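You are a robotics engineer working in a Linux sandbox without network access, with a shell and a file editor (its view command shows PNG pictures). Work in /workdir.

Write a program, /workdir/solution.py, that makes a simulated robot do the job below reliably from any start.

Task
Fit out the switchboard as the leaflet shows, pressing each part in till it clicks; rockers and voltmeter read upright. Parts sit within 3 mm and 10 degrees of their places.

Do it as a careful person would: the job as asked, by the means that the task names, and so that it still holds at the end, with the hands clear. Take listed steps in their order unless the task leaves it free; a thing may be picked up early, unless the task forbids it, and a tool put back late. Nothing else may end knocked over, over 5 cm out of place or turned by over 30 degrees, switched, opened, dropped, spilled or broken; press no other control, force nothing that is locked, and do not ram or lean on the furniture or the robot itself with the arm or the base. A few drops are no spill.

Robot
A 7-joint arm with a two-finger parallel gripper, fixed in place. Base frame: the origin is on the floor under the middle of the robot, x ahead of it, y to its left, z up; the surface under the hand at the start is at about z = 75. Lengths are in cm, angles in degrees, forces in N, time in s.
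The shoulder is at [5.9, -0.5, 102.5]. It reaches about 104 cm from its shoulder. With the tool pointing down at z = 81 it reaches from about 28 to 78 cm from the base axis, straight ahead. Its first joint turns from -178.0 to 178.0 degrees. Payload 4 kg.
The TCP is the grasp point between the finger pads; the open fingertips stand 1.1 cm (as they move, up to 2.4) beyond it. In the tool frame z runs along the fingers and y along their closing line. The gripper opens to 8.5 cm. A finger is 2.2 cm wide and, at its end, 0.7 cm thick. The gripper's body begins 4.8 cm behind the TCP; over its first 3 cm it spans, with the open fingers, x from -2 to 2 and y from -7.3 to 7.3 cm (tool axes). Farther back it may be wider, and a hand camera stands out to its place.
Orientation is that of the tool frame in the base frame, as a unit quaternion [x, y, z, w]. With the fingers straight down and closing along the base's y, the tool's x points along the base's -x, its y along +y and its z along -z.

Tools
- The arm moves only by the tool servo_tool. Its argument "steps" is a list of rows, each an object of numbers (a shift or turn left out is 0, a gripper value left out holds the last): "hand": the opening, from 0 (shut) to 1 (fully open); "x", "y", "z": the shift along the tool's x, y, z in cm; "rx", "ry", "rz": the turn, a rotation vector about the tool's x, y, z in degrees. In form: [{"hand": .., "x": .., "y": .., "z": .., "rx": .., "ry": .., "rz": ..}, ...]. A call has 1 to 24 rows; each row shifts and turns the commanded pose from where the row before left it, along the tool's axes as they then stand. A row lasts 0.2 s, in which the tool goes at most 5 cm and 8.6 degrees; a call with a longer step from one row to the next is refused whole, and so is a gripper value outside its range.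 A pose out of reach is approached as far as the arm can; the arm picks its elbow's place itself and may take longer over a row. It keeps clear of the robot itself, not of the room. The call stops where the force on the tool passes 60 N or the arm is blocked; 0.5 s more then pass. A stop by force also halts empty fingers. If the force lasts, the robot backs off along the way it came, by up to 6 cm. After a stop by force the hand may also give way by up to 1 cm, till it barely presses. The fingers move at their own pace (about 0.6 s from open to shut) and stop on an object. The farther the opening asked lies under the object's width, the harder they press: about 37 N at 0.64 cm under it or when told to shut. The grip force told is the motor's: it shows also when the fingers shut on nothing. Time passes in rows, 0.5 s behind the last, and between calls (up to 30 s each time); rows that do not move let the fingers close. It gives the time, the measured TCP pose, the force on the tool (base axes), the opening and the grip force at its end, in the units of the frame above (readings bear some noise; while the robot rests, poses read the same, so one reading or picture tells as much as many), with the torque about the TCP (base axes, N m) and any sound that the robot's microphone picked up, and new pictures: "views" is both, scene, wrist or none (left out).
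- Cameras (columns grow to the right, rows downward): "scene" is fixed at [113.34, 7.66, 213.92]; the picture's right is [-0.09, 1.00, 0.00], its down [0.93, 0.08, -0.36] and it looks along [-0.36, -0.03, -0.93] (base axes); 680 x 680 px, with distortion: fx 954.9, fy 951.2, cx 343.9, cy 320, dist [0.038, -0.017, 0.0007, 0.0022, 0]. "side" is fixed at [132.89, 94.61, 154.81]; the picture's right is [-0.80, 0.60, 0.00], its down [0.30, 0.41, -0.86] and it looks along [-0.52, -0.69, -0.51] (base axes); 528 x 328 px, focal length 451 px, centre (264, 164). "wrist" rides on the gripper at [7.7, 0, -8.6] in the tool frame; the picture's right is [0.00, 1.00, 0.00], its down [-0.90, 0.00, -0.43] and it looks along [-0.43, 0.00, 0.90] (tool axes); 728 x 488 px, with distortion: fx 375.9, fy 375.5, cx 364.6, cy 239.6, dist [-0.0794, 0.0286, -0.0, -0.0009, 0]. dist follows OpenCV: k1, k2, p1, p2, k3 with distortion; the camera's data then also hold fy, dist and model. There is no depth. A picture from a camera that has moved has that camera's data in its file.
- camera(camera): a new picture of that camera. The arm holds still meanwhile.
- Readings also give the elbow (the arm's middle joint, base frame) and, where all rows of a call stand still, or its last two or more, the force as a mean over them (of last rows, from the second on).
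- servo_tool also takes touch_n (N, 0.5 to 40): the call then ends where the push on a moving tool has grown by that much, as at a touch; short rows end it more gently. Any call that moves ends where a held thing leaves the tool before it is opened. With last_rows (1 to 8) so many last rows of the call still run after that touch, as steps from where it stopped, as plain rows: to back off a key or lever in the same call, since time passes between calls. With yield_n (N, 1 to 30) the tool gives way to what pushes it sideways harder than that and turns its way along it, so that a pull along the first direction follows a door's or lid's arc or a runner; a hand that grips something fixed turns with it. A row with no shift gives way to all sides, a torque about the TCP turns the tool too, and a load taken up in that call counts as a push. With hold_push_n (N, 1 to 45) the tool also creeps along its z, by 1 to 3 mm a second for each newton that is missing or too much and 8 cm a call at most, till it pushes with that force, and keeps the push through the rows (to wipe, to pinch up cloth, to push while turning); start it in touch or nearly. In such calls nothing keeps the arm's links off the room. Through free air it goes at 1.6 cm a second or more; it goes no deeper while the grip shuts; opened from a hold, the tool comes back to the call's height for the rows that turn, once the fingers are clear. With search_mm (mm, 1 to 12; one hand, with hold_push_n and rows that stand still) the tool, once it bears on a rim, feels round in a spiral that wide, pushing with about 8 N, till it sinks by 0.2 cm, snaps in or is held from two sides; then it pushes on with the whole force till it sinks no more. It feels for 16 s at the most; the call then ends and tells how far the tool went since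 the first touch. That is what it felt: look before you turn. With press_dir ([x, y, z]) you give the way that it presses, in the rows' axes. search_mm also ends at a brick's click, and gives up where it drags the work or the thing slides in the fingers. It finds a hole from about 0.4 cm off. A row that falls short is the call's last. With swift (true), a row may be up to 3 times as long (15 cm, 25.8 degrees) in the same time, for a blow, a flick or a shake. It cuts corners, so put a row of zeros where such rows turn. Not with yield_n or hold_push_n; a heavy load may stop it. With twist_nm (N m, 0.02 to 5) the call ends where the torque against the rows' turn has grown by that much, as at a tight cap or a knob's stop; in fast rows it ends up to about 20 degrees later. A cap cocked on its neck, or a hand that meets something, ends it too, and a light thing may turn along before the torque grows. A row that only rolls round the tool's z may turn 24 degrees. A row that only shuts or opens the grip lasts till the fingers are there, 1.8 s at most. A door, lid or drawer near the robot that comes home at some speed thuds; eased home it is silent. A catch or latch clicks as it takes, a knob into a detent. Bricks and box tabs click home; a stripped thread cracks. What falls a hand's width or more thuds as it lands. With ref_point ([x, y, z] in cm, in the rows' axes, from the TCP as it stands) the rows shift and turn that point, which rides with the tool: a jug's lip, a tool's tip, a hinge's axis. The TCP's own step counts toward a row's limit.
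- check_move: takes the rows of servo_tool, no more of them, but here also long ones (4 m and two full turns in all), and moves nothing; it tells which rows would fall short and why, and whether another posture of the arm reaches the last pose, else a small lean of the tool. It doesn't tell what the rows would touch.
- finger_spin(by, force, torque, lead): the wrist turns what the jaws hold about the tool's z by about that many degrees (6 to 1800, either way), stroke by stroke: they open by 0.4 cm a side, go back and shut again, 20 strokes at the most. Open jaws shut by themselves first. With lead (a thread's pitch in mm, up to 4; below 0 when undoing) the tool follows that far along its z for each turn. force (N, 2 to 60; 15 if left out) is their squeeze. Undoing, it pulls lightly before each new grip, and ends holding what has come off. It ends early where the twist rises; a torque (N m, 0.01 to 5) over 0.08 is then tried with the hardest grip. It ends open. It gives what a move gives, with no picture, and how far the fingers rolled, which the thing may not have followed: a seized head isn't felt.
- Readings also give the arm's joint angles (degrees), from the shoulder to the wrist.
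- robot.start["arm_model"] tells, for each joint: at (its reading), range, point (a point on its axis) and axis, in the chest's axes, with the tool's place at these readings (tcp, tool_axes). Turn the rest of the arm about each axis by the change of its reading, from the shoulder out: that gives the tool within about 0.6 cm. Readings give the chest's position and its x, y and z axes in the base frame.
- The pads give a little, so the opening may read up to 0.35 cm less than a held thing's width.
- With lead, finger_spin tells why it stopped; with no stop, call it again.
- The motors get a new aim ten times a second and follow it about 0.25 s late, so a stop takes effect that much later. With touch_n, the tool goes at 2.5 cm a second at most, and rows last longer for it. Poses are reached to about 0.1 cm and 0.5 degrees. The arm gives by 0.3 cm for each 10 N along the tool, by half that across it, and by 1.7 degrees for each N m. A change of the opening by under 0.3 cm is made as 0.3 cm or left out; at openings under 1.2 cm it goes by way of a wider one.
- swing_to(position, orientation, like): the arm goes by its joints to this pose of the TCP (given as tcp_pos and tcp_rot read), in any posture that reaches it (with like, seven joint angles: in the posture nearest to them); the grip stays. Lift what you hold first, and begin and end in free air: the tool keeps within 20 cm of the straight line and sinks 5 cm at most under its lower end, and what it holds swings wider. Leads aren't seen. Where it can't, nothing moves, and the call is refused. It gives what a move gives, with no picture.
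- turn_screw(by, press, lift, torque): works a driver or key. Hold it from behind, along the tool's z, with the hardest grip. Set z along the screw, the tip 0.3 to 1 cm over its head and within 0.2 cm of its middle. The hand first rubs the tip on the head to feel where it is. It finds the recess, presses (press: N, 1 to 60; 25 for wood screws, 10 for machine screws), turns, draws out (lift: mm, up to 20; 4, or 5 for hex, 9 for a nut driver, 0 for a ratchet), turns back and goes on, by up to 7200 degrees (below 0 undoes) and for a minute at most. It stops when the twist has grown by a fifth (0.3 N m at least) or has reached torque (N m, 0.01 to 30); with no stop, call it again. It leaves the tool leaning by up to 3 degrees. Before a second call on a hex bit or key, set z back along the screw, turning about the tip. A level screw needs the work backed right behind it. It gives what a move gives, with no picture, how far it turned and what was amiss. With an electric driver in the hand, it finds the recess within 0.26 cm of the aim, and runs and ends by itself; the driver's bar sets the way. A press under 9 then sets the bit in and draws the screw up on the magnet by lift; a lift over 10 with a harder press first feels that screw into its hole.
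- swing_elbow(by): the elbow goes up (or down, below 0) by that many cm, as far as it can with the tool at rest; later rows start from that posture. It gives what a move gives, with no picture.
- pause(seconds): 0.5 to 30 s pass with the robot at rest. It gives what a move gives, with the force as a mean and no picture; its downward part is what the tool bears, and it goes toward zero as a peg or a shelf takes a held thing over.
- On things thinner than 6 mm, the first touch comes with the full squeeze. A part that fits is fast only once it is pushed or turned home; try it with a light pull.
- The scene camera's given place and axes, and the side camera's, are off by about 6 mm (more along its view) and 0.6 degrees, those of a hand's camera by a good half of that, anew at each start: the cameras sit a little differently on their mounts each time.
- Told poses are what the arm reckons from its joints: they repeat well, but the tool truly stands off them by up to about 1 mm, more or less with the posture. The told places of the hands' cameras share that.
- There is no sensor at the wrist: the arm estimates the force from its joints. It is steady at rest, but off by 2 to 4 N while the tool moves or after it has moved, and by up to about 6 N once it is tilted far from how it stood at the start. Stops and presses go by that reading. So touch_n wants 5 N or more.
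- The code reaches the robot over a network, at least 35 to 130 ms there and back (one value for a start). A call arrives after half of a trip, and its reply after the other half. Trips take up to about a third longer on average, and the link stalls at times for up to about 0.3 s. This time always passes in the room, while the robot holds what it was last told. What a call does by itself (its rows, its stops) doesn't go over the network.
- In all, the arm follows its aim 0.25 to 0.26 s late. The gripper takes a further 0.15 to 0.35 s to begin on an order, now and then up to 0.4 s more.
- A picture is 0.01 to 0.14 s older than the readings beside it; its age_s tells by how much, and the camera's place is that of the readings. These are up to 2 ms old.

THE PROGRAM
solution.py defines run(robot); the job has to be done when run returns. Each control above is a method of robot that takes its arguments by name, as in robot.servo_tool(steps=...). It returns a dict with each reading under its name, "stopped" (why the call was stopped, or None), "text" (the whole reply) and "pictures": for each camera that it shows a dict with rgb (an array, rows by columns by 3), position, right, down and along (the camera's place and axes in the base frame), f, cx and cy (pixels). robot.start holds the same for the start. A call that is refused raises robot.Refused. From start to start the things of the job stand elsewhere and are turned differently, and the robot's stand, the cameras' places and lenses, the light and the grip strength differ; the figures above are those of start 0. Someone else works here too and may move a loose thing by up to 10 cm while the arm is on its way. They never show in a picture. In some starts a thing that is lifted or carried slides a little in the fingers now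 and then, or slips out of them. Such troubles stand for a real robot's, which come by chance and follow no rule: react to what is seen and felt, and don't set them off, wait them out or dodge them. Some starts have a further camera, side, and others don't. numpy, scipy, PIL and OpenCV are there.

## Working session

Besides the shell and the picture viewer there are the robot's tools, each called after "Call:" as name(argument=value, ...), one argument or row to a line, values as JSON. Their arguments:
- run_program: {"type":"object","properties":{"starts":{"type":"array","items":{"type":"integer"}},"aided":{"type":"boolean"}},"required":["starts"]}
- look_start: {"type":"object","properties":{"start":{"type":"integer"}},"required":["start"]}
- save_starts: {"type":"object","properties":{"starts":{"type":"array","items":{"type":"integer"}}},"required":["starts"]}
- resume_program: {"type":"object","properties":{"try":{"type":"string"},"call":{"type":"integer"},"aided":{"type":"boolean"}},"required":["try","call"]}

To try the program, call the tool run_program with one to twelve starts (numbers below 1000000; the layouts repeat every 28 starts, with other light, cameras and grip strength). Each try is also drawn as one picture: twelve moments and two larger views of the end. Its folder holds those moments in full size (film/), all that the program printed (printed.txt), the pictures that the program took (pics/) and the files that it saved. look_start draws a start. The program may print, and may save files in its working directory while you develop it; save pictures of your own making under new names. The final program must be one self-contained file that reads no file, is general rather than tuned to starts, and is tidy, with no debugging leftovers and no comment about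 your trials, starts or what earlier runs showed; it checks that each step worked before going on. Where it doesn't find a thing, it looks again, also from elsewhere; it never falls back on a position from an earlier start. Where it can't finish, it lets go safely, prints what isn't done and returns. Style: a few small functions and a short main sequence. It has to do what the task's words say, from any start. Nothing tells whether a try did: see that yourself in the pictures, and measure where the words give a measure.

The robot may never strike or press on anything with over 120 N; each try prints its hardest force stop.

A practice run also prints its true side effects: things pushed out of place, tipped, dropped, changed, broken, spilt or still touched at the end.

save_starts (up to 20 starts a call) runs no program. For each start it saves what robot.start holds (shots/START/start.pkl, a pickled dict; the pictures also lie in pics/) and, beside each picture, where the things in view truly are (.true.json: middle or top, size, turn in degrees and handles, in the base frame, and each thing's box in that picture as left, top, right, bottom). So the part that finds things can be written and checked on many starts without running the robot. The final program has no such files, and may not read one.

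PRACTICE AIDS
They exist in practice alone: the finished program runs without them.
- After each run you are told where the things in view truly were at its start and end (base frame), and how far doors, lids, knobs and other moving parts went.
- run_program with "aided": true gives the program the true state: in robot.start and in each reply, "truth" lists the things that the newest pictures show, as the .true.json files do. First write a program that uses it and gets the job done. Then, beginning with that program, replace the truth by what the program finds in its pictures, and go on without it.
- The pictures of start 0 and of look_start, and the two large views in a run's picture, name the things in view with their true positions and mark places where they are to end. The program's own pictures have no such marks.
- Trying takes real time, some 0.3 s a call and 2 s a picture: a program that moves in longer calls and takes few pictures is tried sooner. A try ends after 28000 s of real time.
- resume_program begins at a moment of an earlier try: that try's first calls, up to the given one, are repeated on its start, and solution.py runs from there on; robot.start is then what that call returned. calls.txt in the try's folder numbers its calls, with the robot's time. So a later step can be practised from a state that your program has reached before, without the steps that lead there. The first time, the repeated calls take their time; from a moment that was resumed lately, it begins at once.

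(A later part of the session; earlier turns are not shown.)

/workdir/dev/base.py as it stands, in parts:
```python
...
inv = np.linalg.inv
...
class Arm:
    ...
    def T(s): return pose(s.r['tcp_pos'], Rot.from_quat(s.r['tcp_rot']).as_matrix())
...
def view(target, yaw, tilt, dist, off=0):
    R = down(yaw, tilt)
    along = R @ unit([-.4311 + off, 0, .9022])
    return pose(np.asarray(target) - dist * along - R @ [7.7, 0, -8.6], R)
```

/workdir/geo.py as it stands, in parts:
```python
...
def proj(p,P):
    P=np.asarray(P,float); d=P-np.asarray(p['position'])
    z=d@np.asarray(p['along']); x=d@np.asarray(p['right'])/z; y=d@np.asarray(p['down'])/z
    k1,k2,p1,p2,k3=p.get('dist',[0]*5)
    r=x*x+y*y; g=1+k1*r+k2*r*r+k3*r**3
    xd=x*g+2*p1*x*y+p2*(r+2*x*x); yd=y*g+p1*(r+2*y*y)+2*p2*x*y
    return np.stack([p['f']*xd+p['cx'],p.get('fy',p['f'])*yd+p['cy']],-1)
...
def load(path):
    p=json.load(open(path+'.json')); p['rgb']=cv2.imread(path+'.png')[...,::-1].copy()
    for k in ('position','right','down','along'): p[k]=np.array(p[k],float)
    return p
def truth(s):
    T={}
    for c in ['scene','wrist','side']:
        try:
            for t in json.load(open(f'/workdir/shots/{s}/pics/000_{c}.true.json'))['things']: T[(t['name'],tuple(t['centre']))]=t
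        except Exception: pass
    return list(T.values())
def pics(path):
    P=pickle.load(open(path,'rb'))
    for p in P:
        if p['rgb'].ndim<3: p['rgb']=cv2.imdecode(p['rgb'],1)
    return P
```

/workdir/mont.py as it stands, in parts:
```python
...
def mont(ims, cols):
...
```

View /workdir/v/a.png

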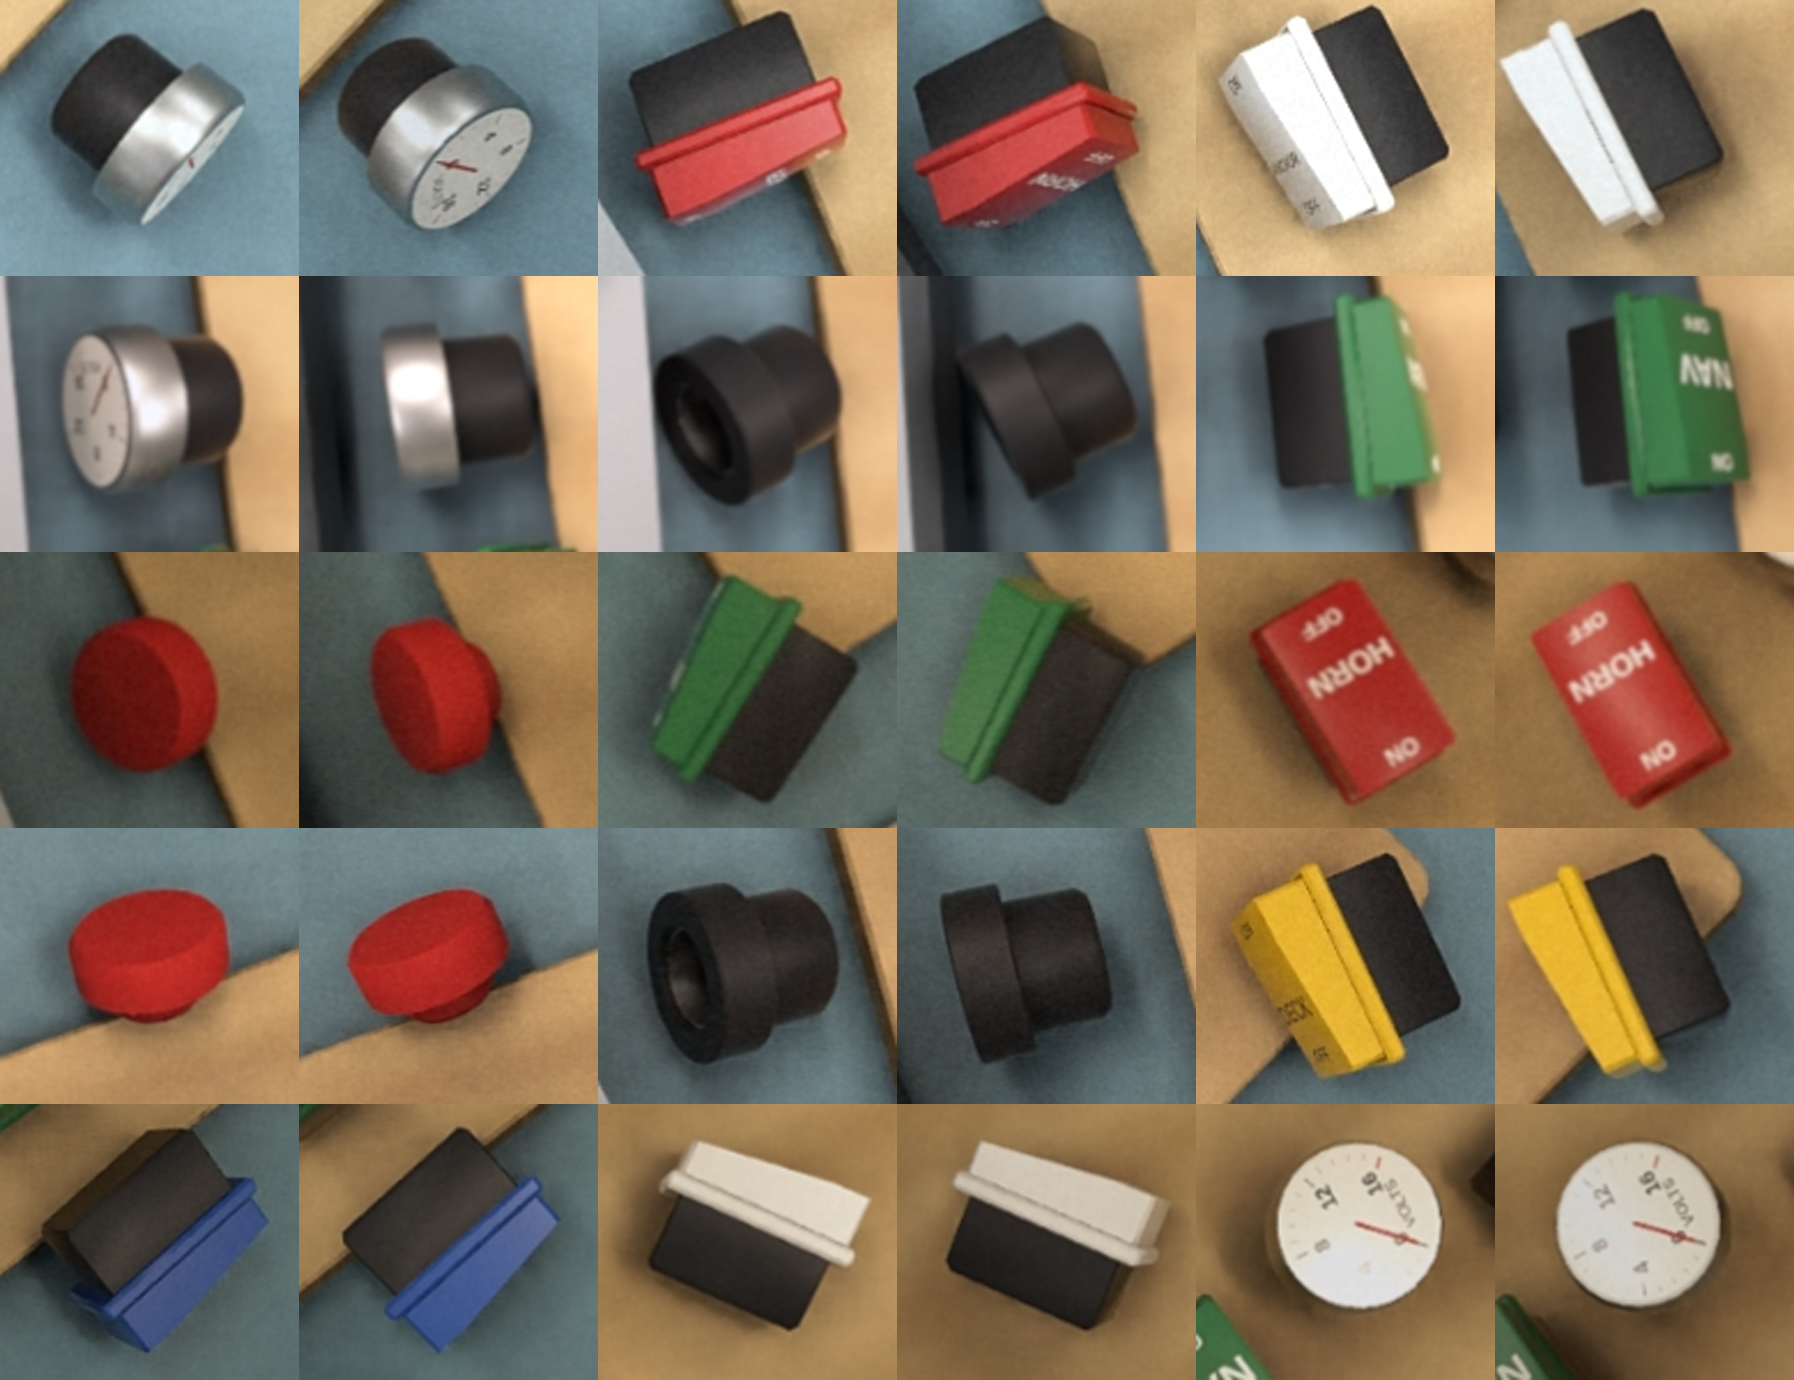

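View /workdir/v/b.png

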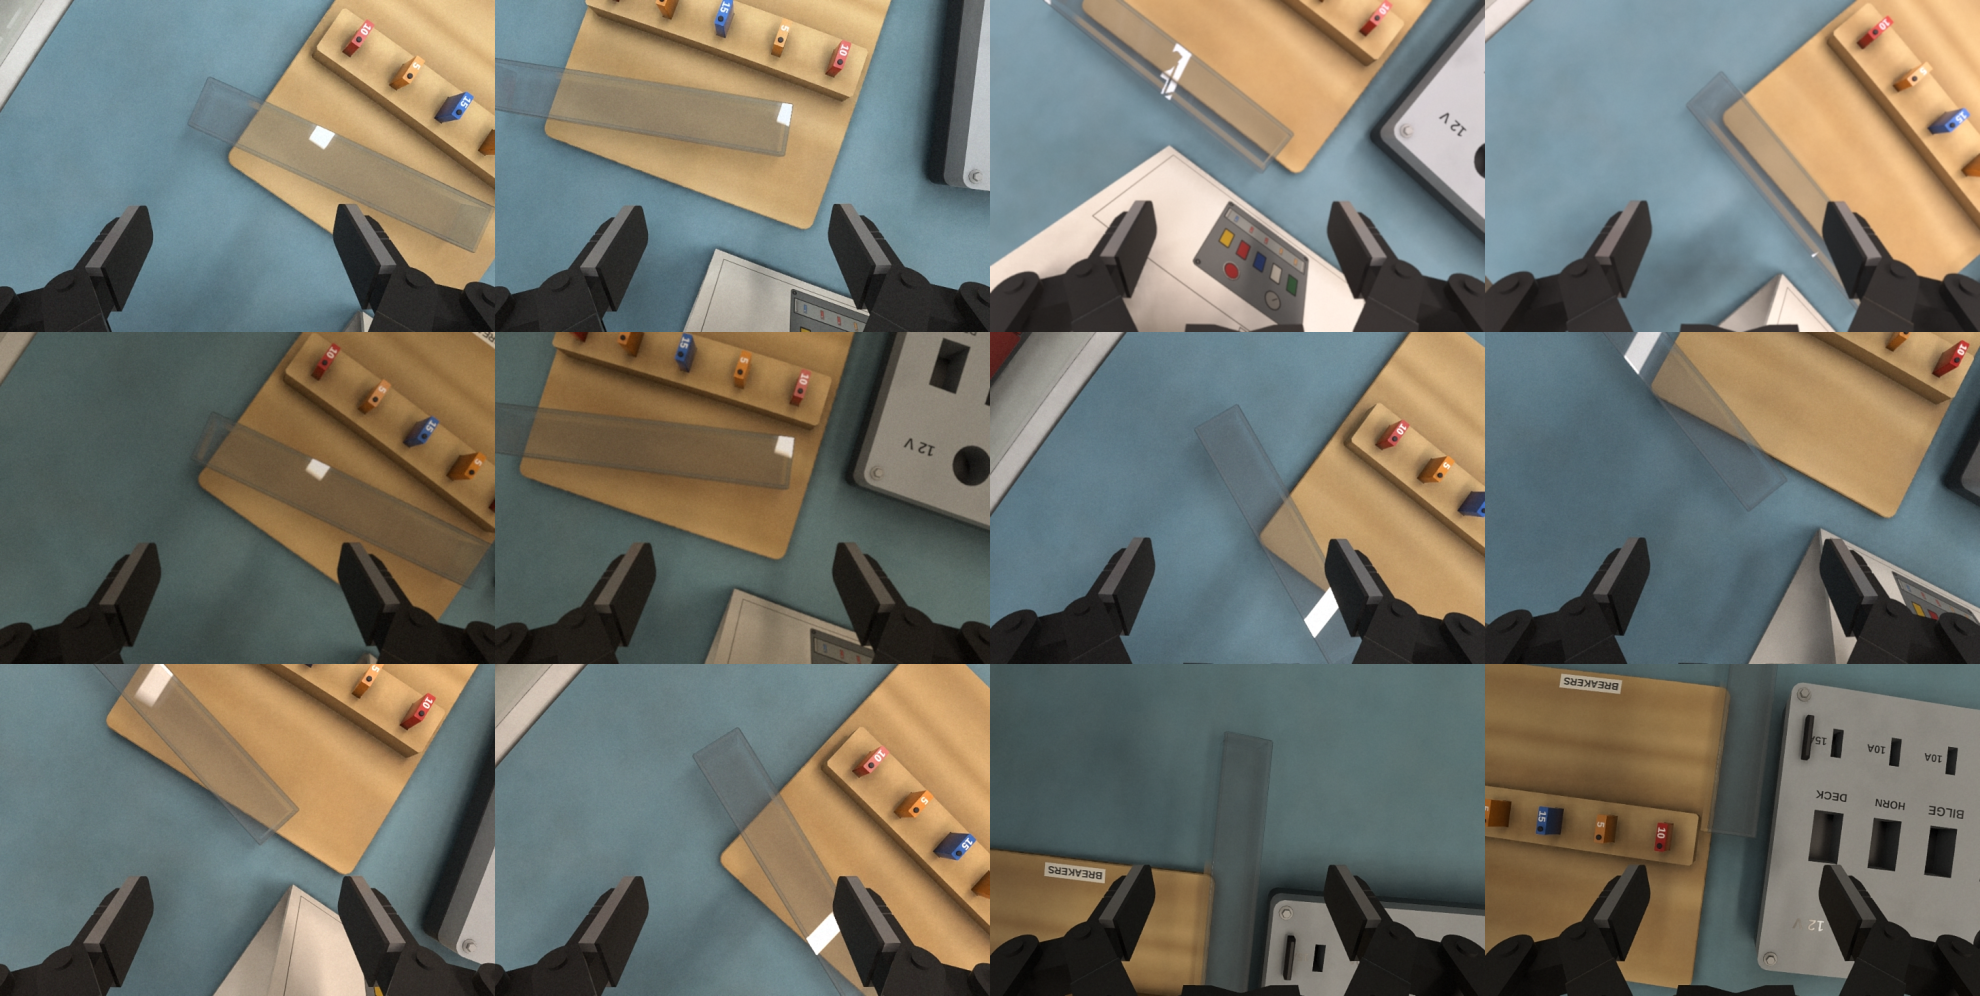

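```bash
cd /workdir; python3 -c "
from geo import *; from mont import *
np.set_printoptions(precision=2,suppress=True,linewidth=170)
def mat(rgb):
    x=rgb[::3,::3].reshape(-1,3).astype(float); m=(x[:,1]>1.12*x[:,0])&(x[:,2]>1.05*x[:,0])&(x[:,0]>35)
    return np.median(x[m],0),m.mean()
def at(p,P,r=3):
    u=proj(p,P).astype(int); return np.median(p['rgb'][u[1]-r:u[1]+r+1,u[0]-r:u[0]+r+1].reshape(-1,3),0)
for s in (5,6,11,13,24,27):
    P=pics(f'runs/006_start{s}/pics.pkl'); T={t['name']:t for t in truth(s)}
    M=np.array([mat(p['rgb'])[0] for p in P[1:]]); 
    c=T['switchboard case']; a=np.radians(c['yaw']); q=np.array([*c['centre'][:2],79])+5*np.array([-np.sin(a),np.cos(a),0])
    g=np.median(M,0)
    print(s,g,'min',M.min(0),'max',M.max(0),'plate/mat',*[at(p,q)/g for p in P[1:3]])
for s in range(28):
    p=load(f'shots/{s}/pics/000_scene'); w=load(f'shots/{s}/pics/000_wrist');T={t['name']:t for t in truth(s)}
    g,f=mat(p['rgb']); c=T['switchboard case']; a=np.radians(c['yaw']); q=np.array([*c['centre'][:2],79])+5*np.array([-np.sin(a),np.cos(a),0])
    c=T['blue breaker']; a=np.radians(c['yaw']); b=np.array([*c['centre'][:2],76])-6*np.array([-np.sin(a),np.cos(a),0])
    print(s,g,round(f,2),'plate',at(p,q,2)/g,'wood',at(p,b)/g,'wrist',*mat(w['rgb']))
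"

```

```text
5 [113.  142.5 154.5] min [101. 129. 141.] max [131. 165. 177.] plate/mat [1.44 1.18 1.11] [1.48 1.19 1.12]
6 [132. 156. 168.] min [111. 135. 145.] max [151. 178. 191.] plate/mat [1.43 1.17 1.09] [1.42 1.15 1.08]
11 [ 90.5 107.  102.5] min [75. 89. 86.] max [101. 119. 114.] plate/mat [1.65 1.31 1.23] [1.61 1.28 1.21]
13 [104.  130.5 141.5] min [ 81. 102. 112.] max [118. 149. 160.] plate/mat [1.58 1.25 1.17] [1.5  1.2  1.12]
24 [106.  126.5 130.5] min [ 93. 110. 115.] max [125. 149. 153.] plate/mat [1.52 1.22 1.13] [1.61 1.29 1.19]
27 [ 84.5 103.  104. ] min [65. 80. 82.] max [106. 128. 127.] plate/mat [1.54 1.23 1.14] [1.34 1.07 1.  ]
0 [118. 151. 162.] 0.49 plate [1.53 1.23 1.15] wood [1.56 1.01 0.65] wrist [123. 158. 173.] 0.4560832134110934
1 [ 88. 106. 106.] 0.4 plate [1.69 1.35 1.27] wood [1.67 1.05 0.65] wrist [ 83. 110. 117.] 0.40528667727031736
2 [130. 156. 163.] 0.45 plate [1.58 1.29 1.21] wood [1.58 1.04 0.67] wrist [118. 140. 141.] 0.18601832916761343
3 [120. 148. 155.] 0.45 plate [1.54 1.24 1.15] wood [1.59 1.03 0.65] wrist [127. 155. 164.] 0.2586280895756015
4 [104. 131. 136.] 0.47 plate [1.49 1.21 1.13] wood [1.67 1.1  0.71] wrist [112. 141. 144.] 0.35590396122093465
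5 [137. 166. 174.] 0.44 plate [1.47 1.2  1.13] wood [1.58 1.05 0.68] wrist [111. 141. 153.] 0.44393950869751825
6 [168. 199. 201.] 0.49 plate [1.48 1.21 1.13] wood [1.52 1.04 0.66] wrist [140. 165. 178.] 0.3677447044863541
7 [135. 174. 190.] 0.49 plate [1.44 1.16 1.08] wood [1.71 1.13 0.75] wrist [ 99. 128. 141.] 0.41477946931252996
8 [106. 135. 139.] 0.49 plate [1.52 1.21 1.13] wood [1.7  1.1  0.72] wrist [106. 134. 136.] 0.4222777651543841
9 [125. 151. 155.] 0.49 plate [1.46 1.19 1.12] wood [1.55 1.03 0.67] wrist [136. 169. 175.] 0.486732813249514
10 [106. 128. 135.] 0.47 plate [1.51 1.21 1.13] wood [1.79 1.16 0.76] wrist [ 93. 122. 132.] 0.41414829962887223
11 [124. 149. 146.] 0.4 plate [1.42 1.15 1.07] wood [1.75 1.16 0.75] wrist [108. 127. 122.] 0.4407836602792295
12 [106. 138. 149.] 0.42 plate [1.51 1.2  1.13] wood [1.77 1.15 0.76] wrist [ 96. 125. 136.] 0.4354313413618117
13 [ 99. 126. 135.] 0.48 plate [1.58 1.24 1.15] wood [1.7  1.09 0.68] wrist [104. 132. 143.] 0.4756747203918301
14 [124. 149. 151.] 0.5 plate [1.46 1.18 1.11] wood [1.65 1.08 0.7 ] wrist [151. 176. 175.] 0.41700118659900526
15 [116. 148. 154.] 0.48 plate [1.53 1.23 1.16] wood [1.69 1.11 0.73] wrist [110. 141. 147.] 0.4579514756747204
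16 [ 89. 113. 118.] 0.48 plate [1.56 1.24 1.15] wood [1.82 1.18 0.76] wrist [102. 126. 133.] 0.4710798050948017
17 [132. 161. 176.] 0.47 plate [1.48 1.21 1.13] wood [1.71 1.17 0.78] wrist [136. 166. 178.] 0.4200308010805625
18 [103. 128. 131.] 0.47 plate [1.53 1.23 1.14] wood [1.57 1.02 0.66] wrist [ 87. 123. 137.] 0.42114165972380013
19 [103. 129. 135.] 0.49 plate [1.58 1.26 1.18] wood [1.66 1.08 0.68] wrist [110. 136. 139.] 0.4028377388977253
20 [140. 161. 161.] 0.42 plate [1.4  1.15 1.08] wood [1.66 1.11 0.73] wrist [120. 145. 151.] 0.41101769799792975
21 [113. 139. 148.] 0.51 plate [1.49 1.18 1.11] wood [1.68 1.09 0.71] wrist [ 99. 128. 141.] 0.33790300184301547
22 [112. 138. 138.] 0.47 plate [1.52 1.22 1.14] wood [1.75 1.14 0.74] wrist [100. 120. 122.] 0.3835744401524906
23 [134. 157. 164.] 0.47 plate [1.66 1.36 1.28] wood [1.63 1.09 0.7 ] wrist [142. 163. 164.] 0.188669241838976
24 [108. 140. 147.] 0.49 plate [1.55 1.23 1.15] wood [1.8  1.17 0.76] wrist [107. 129. 133.] 0.4127849731121715
25 [126. 158. 164.] 0.43 plate [1.44 1.16 1.09] wood [1.66 1.09 0.72] wrist [138. 160. 160.] 0.3736524527253907
26 [136. 157. 157.] 0.43 plate [1.55 1.27 1.19] wood [1.61 1.06 0.67] wrist [108. 133. 138.] 0.3186649498851271
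27 [102. 127. 127.] 0.46 plate [1.69 1.33 1.25] wood [1.71 1.1  0.69] wrist [78. 96. 97.] 0.3927390239592012
```

```bash
cd /workdir; mkdir -p src; cat > src/a_head.py <<'E'
"""Fit out the pontoon switchboard as its leaflet shows.

Each part is found by fitting its shape to hand-camera pictures, stood up on a
free spot of the mat if it lies, set over its place and pressed in till it clicks.
Lengths are in cm and angles in degrees; a pose is a 4 x 4 matrix in the base frame.
"""
import itertools
import math
from dataclasses import dataclass, field
from functools import lru_cache

import cv2
import numpy as np
from numpy.linalg import inv, norm
from scipy.spatial.transform import Rotation

# ---------------------------------------------------------------- geometry

X, Y, Z = np.eye(3)


def unit(v):
    return np.asarray(v, float) / norm(v)


def turn(axis, degrees):
    return cv2.Rodrigues(math.radians(degrees) * np.asarray(axis, float))[0]


def pose(place=(0, 0, 0), axes=np.eye(3)):
    T = np.eye(4)
    T[:3, :3], T[:3, 3] = axes, place
    return T


def apply(T, points):
    return np.asarray(points, float) @ T[:3, :3].T + T[:3, 3]


def shifted(T, by):
    return pose(T[:3, 3] + by, T[:3, :3])


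def twisted(T, twist):
    """T moved by a shift and a rotation vector (radians) about its own origin."""
    return pose(T[:3, 3] + twist[:3], cv2.Rodrigues(twist[3:])[0] @ T[:3, :3])


def rotation_vector(R):
    return Rotation.from_matrix(R).as_rotvec(degrees=True)


def angle(a, b):
    return math.degrees(math.acos(np.clip(unit(a) @ unit(b), -1, 1)))


def heading(v):
    return math.degrees(math.atan2(v[1], v[0]))


def wrap(degrees):
    return (degrees + 180) % 360 - 180


def leaned(T, tilt):
    """T turned the shortest way about its origin till its z is `tilt` off the vertical."""
    hinge = unit(np.cross(Z, T[:3, 2]) + 1e-9 * X)
    return pose(T[:3, 3], turn(hinge, tilt - angle(T[:3, 2], Z)) @ T[:3, :3])


def slab(width, length, *heights, at=(0, 0)):
    """Corners of a rectangle at each of the heights."""
    return np.array([(at[0] + a * width / 2, at[1] + b * length / 2, z)
                     for z in heights for a in (-1, 1) for b in (-1, 1)], float)


def disc(diameter, *heights, at=(0, 0)):
    """Points on a circle at each of the heights."""
    a = np.linspace(0, 2 * np.pi, 32, endpoint=False)
    return np.vstack([np.c_[at[0] + diameter / 2 * np.cos(a), at[1] + diameter / 2 * np.sin(a), 0 * a + z]
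                      for z in heights])

E
cat > dev/dims.py <<'E'
def rocker_pieces(colour,m=(2.06,3.6,1.8,2.5,4.4,.3,2.3,3.8,.95,1.5,1.3)):
    bw,bl,bh,fw,fl,fh,pw,pl,lo,hi,k=m
    paddle=np.vstack([slab(pw,pl,fh),slab(pw,0,lo,at=(0,-pl/2)),slab(pw,0,hi,at=(0,k)),slab(pw,0,hi,at=(0,pl/2))])
    return [('black',np.vstack([slab(bw,bl,.15-bh,0),slab(bw-.3,bl-.3,-bh)])),(colour,slab(fw,fl,0,fh)),(colour,paddle)]
def volt_pieces(m=(2.9,1.75,3.7,1.2,3.5)):
    d,h,D,H,dd=m
    return [('black',np.vstack([disc(d,.15-h,0),disc(d-.3,-h)])),('metal',disc(D,0,H)),('white',disc(dd,H+.01))]
def outlet_pieces(m=(2.9,1.75,3.7,1.2)):
    d,h,D,H=m
    return [('black',np.vstack([disc(d,.15-h,0),disc(d-.3,-h)])),('black',disc(D,0,H))]
def cap_pieces(m=(2.0,.8,3.3,1.1)):
    d,h,D,H=m
    return [('red',np.vstack([disc(d,.15-h,0),disc(d-.3,-h)])),('red',np.vstack([disc(D,0,H-.1),disc(D-.2,H)]))]
E
cat > src/c_see.py <<'E'
# ---------------------------------------------------------------- pictures

MAT = np.array([0.46, 0.574, 0.614])    # the mat's colour in a balanced picture


def ramp(value, level, width):
    return np.clip((value - level) / width + 0.5, 0, 1)


def paint_map(rgb, paint):
    """How much each pixel of a balanced picture looks like this paint, from 0 to 1."""
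    r, g, b = cv2.split(rgb)
    top, low = np.maximum(np.maximum(r, g), b), np.minimum(np.minimum(r, g), b)
    scale = top + 0.02
    saturation, warmth = (top - low) / scale, (r - b) / scale
    rules = {
        "green": lambda: ramp((g - np.maximum(r, b)) / scale, 0.1, 0.1),
        "blue": lambda: ramp((b - g) / scale, 0.2, 0.12),
        "red": lambda: ramp((r - g - abs(g - b)) / scale, 0.2, 0.16),
        "yellow": lambda: ramp((g - b) / scale, 0.42, 0.1) * ramp(g / scale, 0.68, 0.06),
        "orange": lambda: ramp(warmth, 0.58, 0.08) * ramp(-abs(g / scale - 0.58), -0.16, 0.06) * ramp(top, 0.3, 0.1),
        "black": lambda: ramp(-top - (top - low), -0.37, 0.12) * ramp(-saturation, -0.42, 0.14),
        "white": lambda: ramp(-abs(warmth - 0.06), -0.17, 0.08) * ramp(-saturation, -0.25, 0.08) * ramp(top, 0.42, 0.1),
        "mat": lambda: ramp(-abs(warmth + 0.25), -0.07, 0.05) * ramp(-abs((b - g) / scale - 0.06), -0.07, 0.04),
        "wood": lambda: ramp(-abs(warmth - 0.45), -0.14, 0.06) * ramp(-abs(g / scale - 0.79), -0.1, 0.04),
        "dark": lambda: -2.5 * np.log(scale),
        "light": lambda: 2.5 * np.log(r + 0.02),
    }
    return rules["white" if paint == "metal" else paint]().astype(np.float32)


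class View:
    """A colour-balanced picture with its camera."""

    def __init__(self, picture, mount=np.eye(4)):
        axes = np.column_stack([picture["right"], picture["down"], picture["along"]])
        self.told = pose(picture["position"], Rotation.from_matrix(axes).as_matrix())
        self.camera = self.told @ mount
        self.K = np.array([[picture["f"], 0, picture["cx"]], [0, picture.get("fy", picture["f"]), picture["cy"]], [0, 0, 1]])
        self.distortion = np.array(picture.get("dist", [0] * 5), float)
        rgb = cv2.GaussianBlur(np.asarray(picture["rgb"], np.float32), (0, 0), 0.7)
        r, g, b = rgb[::3, ::3].reshape(-1, 3).T
        mat = (g > 1.12 * r) & (b > 1.05 * r) & (b < 1.25 * g) & (r > 35)
        seen = np.median([r[mat], g[mat], b[mat]], axis=1) if mat.mean() > 0.02 else 230 * MAT
        self.rgb = (rgb * MAT / seen).astype(np.float32)
        self.free = np.ones(rgb.shape[:2], np.float32)    # 0 where the hand hides the view
        self.maps = {}

    @property
    def eye(self):
        return self.camera[:3, 3]

    def paint(self, paint):
        if paint not in self.maps:
            self.maps[paint] = paint_map(self.rgb, paint)
        return self.maps[paint]

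    def project(self, points):
        local = (np.asarray(points, float) - self.eye) @ self.camera[:3, :3]
        depth = np.maximum(local[..., 2], 0.1)
        x, y = np.clip(local[..., 0] / depth, -2.5, 2.5), np.clip(local[..., 1] / depth, -2.5, 2.5)
        k1, k2, p1, p2, k3 = self.distortion
        r2 = x * x + y * y
        gain = 1 + r2 * (k1 + r2 * (k2 + r2 * k3))
        u = x * gain + 2 * p1 * x * y + p2 * (r2 + 2 * x * x)
        v = y * gain + 2 * p2 * x * y + p1 * (r2 + 2 * y * y)
        return np.stack([self.K[0, 0] * u + self.K[0, 2], self.K[1, 1] * v + self.K[1, 2]], -1)

    def point_at(self, pixel, height):
        """Where the pixel's ray meets a level plane."""
        x, y = cv2.undistortPoints(np.array([[pixel]], float), self.K, self.distortion).ravel()
        ray = self.camera[:3, :3] @ [x, y, 1]
        return self.eye + ray * (height - self.eye[2]) / min(ray[2], -0.05)

    def cover(self, image, corners, value, margin=0):
        """Fill the part of `image` that a convex body covers."""
        hull = cv2.convexHull(self.project(corners).round().astype(np.int32))
        cv2.fillConvexPoly(image, hull, value)
        if margin:
            cv2.polylines(image, [hull], True, value, 2 * margin)

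    def patch(self, image, frame, size, step):
        """The image resampled on the x-y plane of `frame`: rows along y, columns along x."""
        x, y = np.meshgrid(*[np.arange(step / 2 - s / 2, s / 2, step) for s in size])
        return sample(image, self.project(apply(frame, np.stack([x, y, 0 * x], -1))))


def sample(image, pixels):
    pixels = np.asarray(pixels, np.float32)
    values = cv2.remap(image, pixels if pixels.ndim == 3 else pixels[None], None, cv2.INTER_LINEAR)
    return values if pixels.ndim == 3 else values[0]


# ---------------------------------------------------------------- fitting shapes to pictures

ANY_WAY = np.eye(6)
UPRIGHT = ANY_WAY[:, [0, 1, 2, 5]]
ON_TABLE = ANY_WAY[:, [0, 1, 5]]


def back_to_front(pieces, eye_height):
    """The pieces of a shape are convex and stacked along its z."""
    return sorted(pieces, key=lambda p: -max(p[1][:, 2].min() - eye_height, eye_height - p[1][:, 2].max()))


def within(polygon, points):
    sides, offsets = np.roll(polygon, -1, 0) - polygon, points[:, None] - polygon
    return (sides[:, 0] * offsets[..., 1] - sides[:, 1] * offsets[..., 0] >= 0).all(1)


def outline(view, pieces, T):
    """For each piece: its paint, points where its outline shows, their pixels and outward normals."""
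    def flat(points):
        return (points[:, :2] - view.eye[:2]) / np.maximum(view.eye[2] - points[:, 2:], 0.5)

    eye_height, layers = apply(inv(T), view.eye)[2], []
    for paint, corners in back_to_front(pieces, eye_height):
        if np.ptp(corners[:, 2]) > 0 or eye_height > corners[0, 2]:
            corners = apply(T, corners)
            layers.append((paint, corners[cv2.convexHull(flat(corners).astype(np.float32), returnPoints=False).ravel()]))
    for index, (paint, ring) in enumerate(layers):
        if paint is None:
            continue
        sides = np.roll(ring, -1, 0) - ring
        lengths = norm(sides, axis=1) + 1e-9
        ends = np.cumsum(lengths)
        steps = np.arange(0.1, ends[-1], 0.2)
        side = np.searchsorted(ends, steps)
        along = sides[side] / lengths[side, None]
        points = ring[side] + along * (steps - ends[side] + lengths[side])[:, None]
        tangent = flat(points + 0.01 * along) - flat(points)
        beyond = flat(points) + 0.004 * tangent[:, ::-1] * [1, -1] / (norm(tangent, axis=1, keepdims=True) + 1e-12)
        shows = np.ones(len(points), bool)
        for other, (other_paint, other_ring) in enumerate(layers):
            if other > index or (other < index and other_paint == paint):
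                shows &= ~within(flat(other_ring), beyond)
        pixels = view.project(points)
        tangent = view.project(points + 0.01 * along) - pixels
        normals = tangent[:, ::-1] * [-1, 1] / (norm(tangent, axis=1, keepdims=True) + 1e-12)
        shows &= np.minimum(sample(view.free, pixels + 3 * normals), sample(view.free, pixels - 3 * normals)) > 0.9
        if shows.any():
            yield paint, points[shows], pixels[shows], normals[shows]


def nearest_edges(view, paint, pixels, normals, reach):
    """How far along each normal the paint ends in the picture (NaN where it does not)."""
    steps = np.arange(-reach - 2.5, reach + 2.6, 0.5)
    line = pixels[:, None] + steps[:, None] * normals[:, None]
    colour, amount = sample(view.rgb, line), sample(view.paint(paint), line)
    slope = norm(colour[:, 6:-4] - colour[:, 4:-6], axis=2)
    drop = np.clip(amount[:, :-10] - amount[:, 10:], 0, 1) * (sample(view.free, line[:, 5:-5]) > 0.9)
    strength = slope * drop
    best = (strength * (1 - 0.5 * (steps[5:-5] / reach) ** 2)).argmax(1).clip(1, len(steps) - 12)
    rows = np.arange(len(best))
    before, peak, after = (strength[rows, best + k] for k in (-1, 0, 1))
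    fraction = np.clip(0.5 * (before - after) / np.minimum(before - 2 * peak + after, -1e-9), -2, 2)
    found = (drop[rows, best] > 0.15) & (slope[rows, best] > 0.012)
    return np.where(found, steps[5:-5][best] + 0.5 * fraction, np.nan)


def edge_equations(view, pieces, T, reach):
    """Outline points, how their pixels move outward as they shift, and how far out their edges lie."""
    rows = [(np.zeros((0, 3)), np.zeros((0, 3)), np.zeros(0))]
    for paint, points, pixels, normals in outline(view, pieces, T):
        gains = np.stack([((view.project(points + 0.01 * e) - pixels) * normals).sum(1) / 0.01 for e in (X, Y, Z)], 1)
        rows.append((points, gains, nearest_edges(view, paint, pixels, normals, reach)))
    return [np.concatenate(column) for column in zip(*rows)]


def twist_rows(points, gains, centre):
    return np.hstack([gains, np.cross(points - centre, gains)])


def robust_solve(A, b, scale, damping):
    A, b = A[np.isfinite(b)], b[np.isfinite(b)]
    x = np.zeros(A.shape[1])
    for spread in (3 * scale, 1.5 * scale, scale, scale):
        weighted = A.T / (1 + ((b - A @ x) / spread) ** 2) ** 2
        x = np.linalg.solve(weighted @ A + damping * np.eye(len(x)), weighted @ b)
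    return x


def refine(views, pieces, T, freedom=ANY_WAY, reaches=(9, 7, 5, 4, 3, 2)):
    """Move the shape, within its freedom, till its outline lies on the pictures' edges."""
    for reach in reaches:
        points, gains, offsets = map(np.concatenate, zip(*[edge_equations(v, pieces, T, reach) for v in views]))
        A = twist_rows(points, gains, T[:3, 3]) @ freedom
        T = twisted(T, freedom @ robust_solve(A, offsets, reach / 3, 30.0 * reach))
    return T


def support(views, pieces, T):
    """The share of the shape's outline that the pictures bear out."""
    pieces = [(None if paint == "metal" and angle(T[:3, 2], Z) < 45 else paint, corners) for paint, corners in pieces]
    offsets = np.concatenate([edge_equations(view, pieces, T, 3)[2] for view in views])
    return np.nansum(np.exp(-(offsets / 1.5) ** 2)) / (len(offsets) + 5)

E
cat > dev/tl.py <<'E'
import sys,glob; sys.path.insert(0,'/workdir')
from geo import pics,truth,load; from mont import mont
import pickle,time
for f in sorted(glob.glob('/workdir/src/*.py')): exec(compile(open(f).read(),f,'exec'))
np.set_printoptions(precision=2,suppress=True,linewidth=170)
def draw(view,pieces,T,centre=None,size=(130,120),k=2.5,img=None):
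    c=view.project(T[:3,3] if centre is None else centre); src=view.rgb if img is None else np.dstack([img]*3)
    im=cv2.getRectSubPix(np.clip(src*230,0,255).astype(np.uint8),size,tuple(map(float,c)))[...,::-1]
    im=cv2.resize(im,None,fx=k,fy=k,interpolation=cv2.INTER_CUBIC)
    for paint,P,u,n in outline(view,pieces,T):
        for q in (u-c+(np.array(size)-1)/2+.5)*k-.5: cv2.circle(im,tuple(int(round(z*4)) for z in q),3,(255,0,255),-1,cv2.LINE_AA,2)
    return im
E
cat > dev/grip_overlay.py <<'E'
exec(open('/workdir/dev/tl.py').read())
P=pickle.load(open('runs/005_start4/pics.pkl','rb'))
mount=pose([.137,.358,-.326],Rotation.from_rotvec([-.063,.242,0],degrees=True).as_matrix())
def tipz(gap): return -3.3+math.sqrt(5.75**2-(gap/2-.57)**2)
def prisms(gap):
    h,tip=gap/2,tipz(gap)
    knuckle=(3.06+3.17*math.cos(math.radians(46*(1-gap/8.5)-7)),-8.35+3.17*math.sin(math.radians(46*(1-gap/8.5)-7)))
    return [(1.1,[(h,tip),(h+.7,tip),(h+.7,tip-3.75),(h,tip-3.75)]),
     (.7,[(h+.7,tip-.6),(h+1.2,tip-1),(h+1.5,tip-3.2),(h+.7,tip-3.2)]),
     (1.35,[(h+.7,tip-3),(h+1.6,tip-3.1),(h+3.1,tip-4.8),(h+3,tip-5.6),(h+.2,tip-5),(h+.2,tip-3.8)]),
     (1.95,[(h+.2,tip-4),(h+1.3,tip-4),(2,-8),(.7,-7.6)]),
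     (.9,[(h+3.15,tip-5),(knuckle[0]+.7,knuckle[1]),(3,-9),(h+1.5,tip-5)])]
ims=[]
for i in (1,8+2,8+21+2,8+28+2):
    p=P[i]; v=View(p,mount); im=(np.clip(p['rgb']/255.,0,1)**.55*255).astype(np.uint8)[...,::-1].copy()
    for w,poly in prisms(p['gap']):
        for s in (-1,1):
            C=apply(p['tool'],[(x,s*y,z) for x in (-w,w) for y,z in poly])
            cv2.polylines(im,[cv2.convexHull(v.project(C).round().astype(np.int32))],True,(0,255,255),1)
    ims.append(cv2.resize(im[240:],None,fx=1.35,fy=1.35))
cv2.imwrite('v/a.png',mont(ims,2))
E
python3 dev/grip_overlay.py
```

```text
(no output)
```

View /workdir/v/a.png

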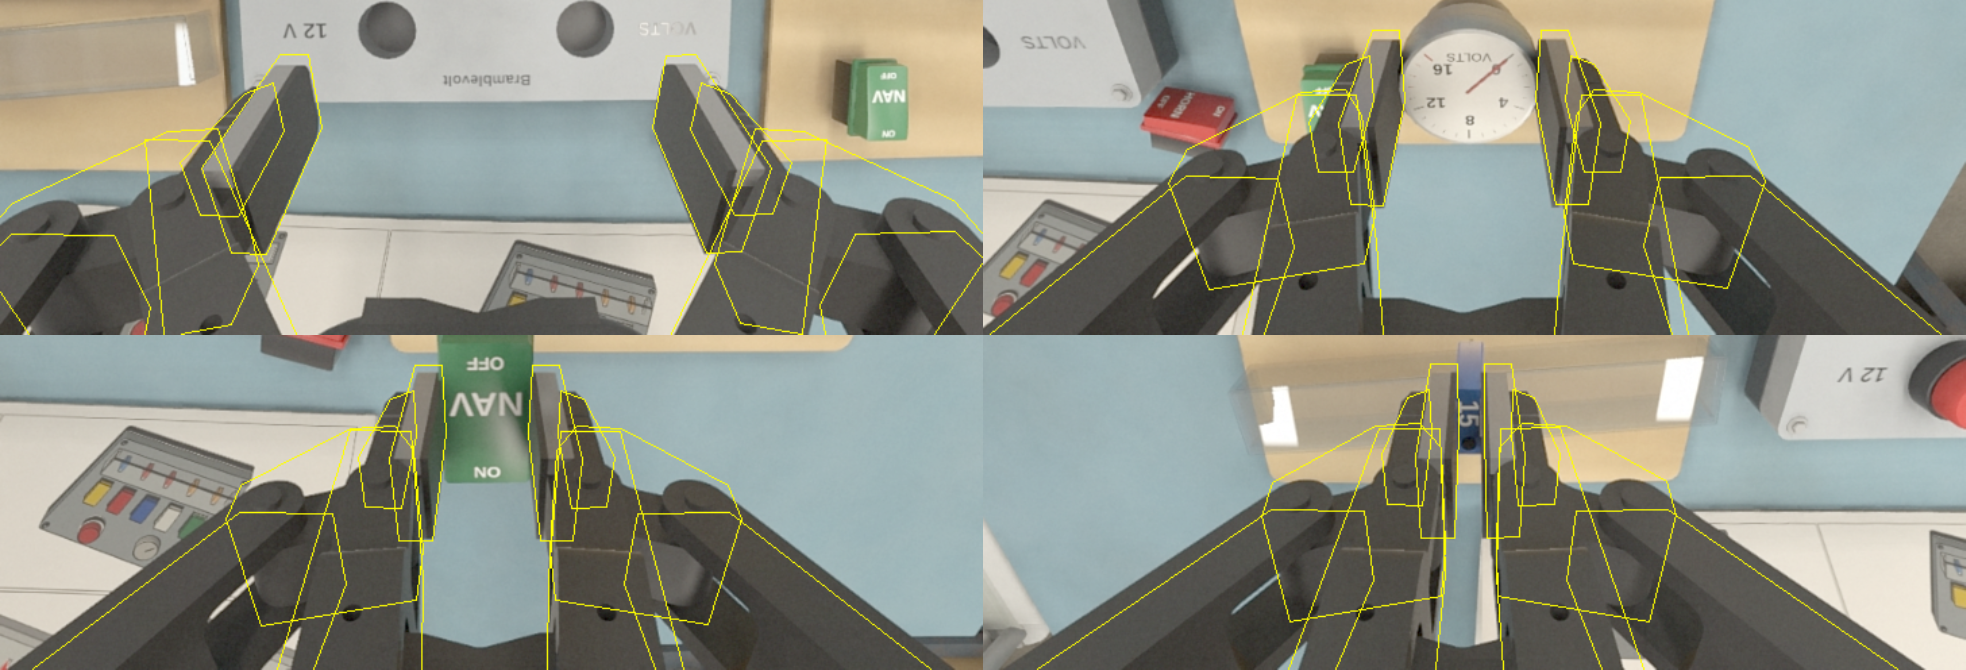

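```bash
cd /workdir; cat > dev/fitdims.py <<'E'
exec(open('/workdir/dev/tl.py').read()); exec(open('/workdir/dev/dims.py').read())
from scipy.optimize import minimize
def tipz(gap): return -3.3+math.sqrt(5.75**2-(gap/2-.57)**2)
def prisms(gap):
    h,tip=gap/2,tipz(gap)
    knuckle=(3.06+3.17*math.cos(math.radians(46*(1-gap/8.5)-7)),-8.35+3.17*math.sin(math.radians(46*(1-gap/8.5)-7)))
    return [(1.1,[(h,tip),(h+.7,tip),(h+.7,tip-3.75),(h,tip-3.75)]),
     (.7,[(h+.7,tip-.6),(h+1.2,tip-1),(h+1.5,tip-3.2),(h+.7,tip-3.2)]),
     (1.35,[(h+.7,tip-3),(h+1.6,tip-3.1),(h+3.1,tip-4.8),(h+3,tip-5.6),(h+.2,tip-5),(h+.2,tip-3.8)]),
     (1.95,[(h+.2,tip-4),(h+1.3,tip-4),(2,-8),(.7,-7.6)]),
     (.9,[(h+3.15,tip-5),(knuckle[0]+.7,knuckle[1]),(3,-9),(h+1.5,tip-5)])]
def hv(p,mount):
    v=View(p,mount); v.free[440:]=0
    for w,poly in prisms(p['gap']):
        for s in (-1,1): v.cover(v.free,apply(p['tool'],[(x,s*y,z) for x in (-w,w) for y,z in poly]),0,4)
    return v
CASE=[('light',np.vstack([disc(2,0,at=(a*11.5,b*9.5)) for a in (-1,1) for b in (-1,1)]))]
CASE+=[('dark',disc(2.96,.001,at=(x,6.8))) for x in (-5,5)]
for k in range(-2,3): CASE+=[('dark',slab(2.12,3.67,.001,at=(4.4*k,.4))),('dark',slab(.76,2.06,.001,at=(4.4*k,-6.4)))]
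def calibrate(views,T,mount=np.eye(4)):
    for reach in (16,12,8,5,3,2):
        A,b=[],[]
        for v in views:
            v.camera=v.told@mount; P,G,o=edge_equations(v,CASE,T,reach); C=v.camera[:3,:3]
            A.append(np.hstack([twist_rows(P,G,T[:3,3])@ON_TABLE,-twist_rows((P-v.eye)@C,G@C,0)])); b.append(o)
        x=robust_solve(np.vstack(A),np.concatenate(b),reach/3,30)
        T=twisted(T,ON_TABLE@x[:3]); mount=mount@twisted(np.eye(4),x[3:])
    for v in views: v.camera=v.told@mount
    return T,mount
def setup(s):
    P=pics(f'runs/006_start{s}/pics.pkl'); c=[t for t in truth(s) if t['name']=='switchboard case'][0]
    V=[hv(p,np.eye(4)) for p in P if p['tag']=='case']
    T,m=calibrate(V,pose([*c['centre'][:2],79],turn(Z,c['yaw'])))
    return P,V,T,m,c
if __name__=='__main__':
  for s in (5,6,11,13,24,27):
    t0=time.time(); P,V,T,m,c=setup(s)
    print(s,T[:3,3],round(heading(T[:3,0]),2),c['centre'],c['yaw'],m[:3,3],rotation_vector(m[:3,:3]),[round(support([v],CASE,T),2) for v in V],round(time.time()-t0,1))
    print('   ',*[(refine([v],CASE,T,UPRIGHT,(3,2))-T)[:3,3] for v in V])
E
python3 dev/fitdims.py
```

```text
5 [ 49.57 -51.91  79.  ] -32.74 [49.5, -51.8, 77.3] -33.0 [0.26 0.1  0.53] [0.02 0.05 0.41] [np.float64(0.97), np.float64(0.96), np.float64(0.96), np.float64(0.97)] 0.6
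    [-0.   -0.01  0.01] [-0.02 -0.01  0.02] [0.02 0.   0.01] [-0.01  0.   -0.02]
6 [61.84  8.37 79.  ] 87.14 [61.8, 8.3, 77.3] 87.0 [-0.12  0.12 -0.18] [-0.37 -0.27 -0.26] [np.float64(0.93), np.float64(0.94), np.float64(0.93), np.float64(0.94)] 0.6
    [-0.02  0.   -0.01] [ 0.01  0.02 -0.01] [-0.01 -0.01  0.01] [0.01 0.   0.02]
11 [62.49 -6.53 79.  ] 89.32 [62.4, -6.6, 77.3] 89.0 [-0.01 -0.2   0.31] [ 0.19 -0.16  0.4 ] [np.float64(0.94), np.float64(0.91), np.float64(0.95), np.float64(0.84)] 0.6
    [ 0.01  0.02 -0.01] [-0.01 -0.03  0.04] [0.01 0.01 0.  ] [-0.02 -0.03 -0.07]
13 [ 44.92 -48.54  79.  ] 45.01 [44.9, -48.4, 77.3] 45.0 [-0.03 -0.12 -0.25] [-0.12 -0.12 -0.44] [np.float64(0.96), np.float64(0.96), np.float64(0.96), np.float64(0.96)] 0.6
    [ 0.   -0.02  0.  ] [-0.01  0.01 -0.02] [ 0.02 -0.01  0.01] [-0.    0.02  0.02]
24 [57.57 -2.04 79.  ] 10.95 [57.5, -2.1, 77.3] 11.0 [ 0.13 -0.16  0.81] [-0.17  0.04 -0.03] [np.float64(0.96), np.float64(0.97), np.float64(0.96), np.float64(0.96)] 0.6
    [0.02 0.   0.01] [-0.01 -0.01  0.  ] [0.02 0.   0.  ] [-0.01  0.   -0.02]
27 [60.08 -8.2  79.  ] 90.52 [60.0, -8.1, 77.3] 91.0 [-0.03  0.16 -0.34] [-0.07 -0.1   0.09] [np.float64(0.97), np.float64(0.98), np.float64(0.97), np.float64(0.98)] 0.6
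    [-0.01 -0.   -0.01] [0.01 0.   0.  ] [-0.01 -0.   -0.01] [ 0.01 -0.    0.01]
```

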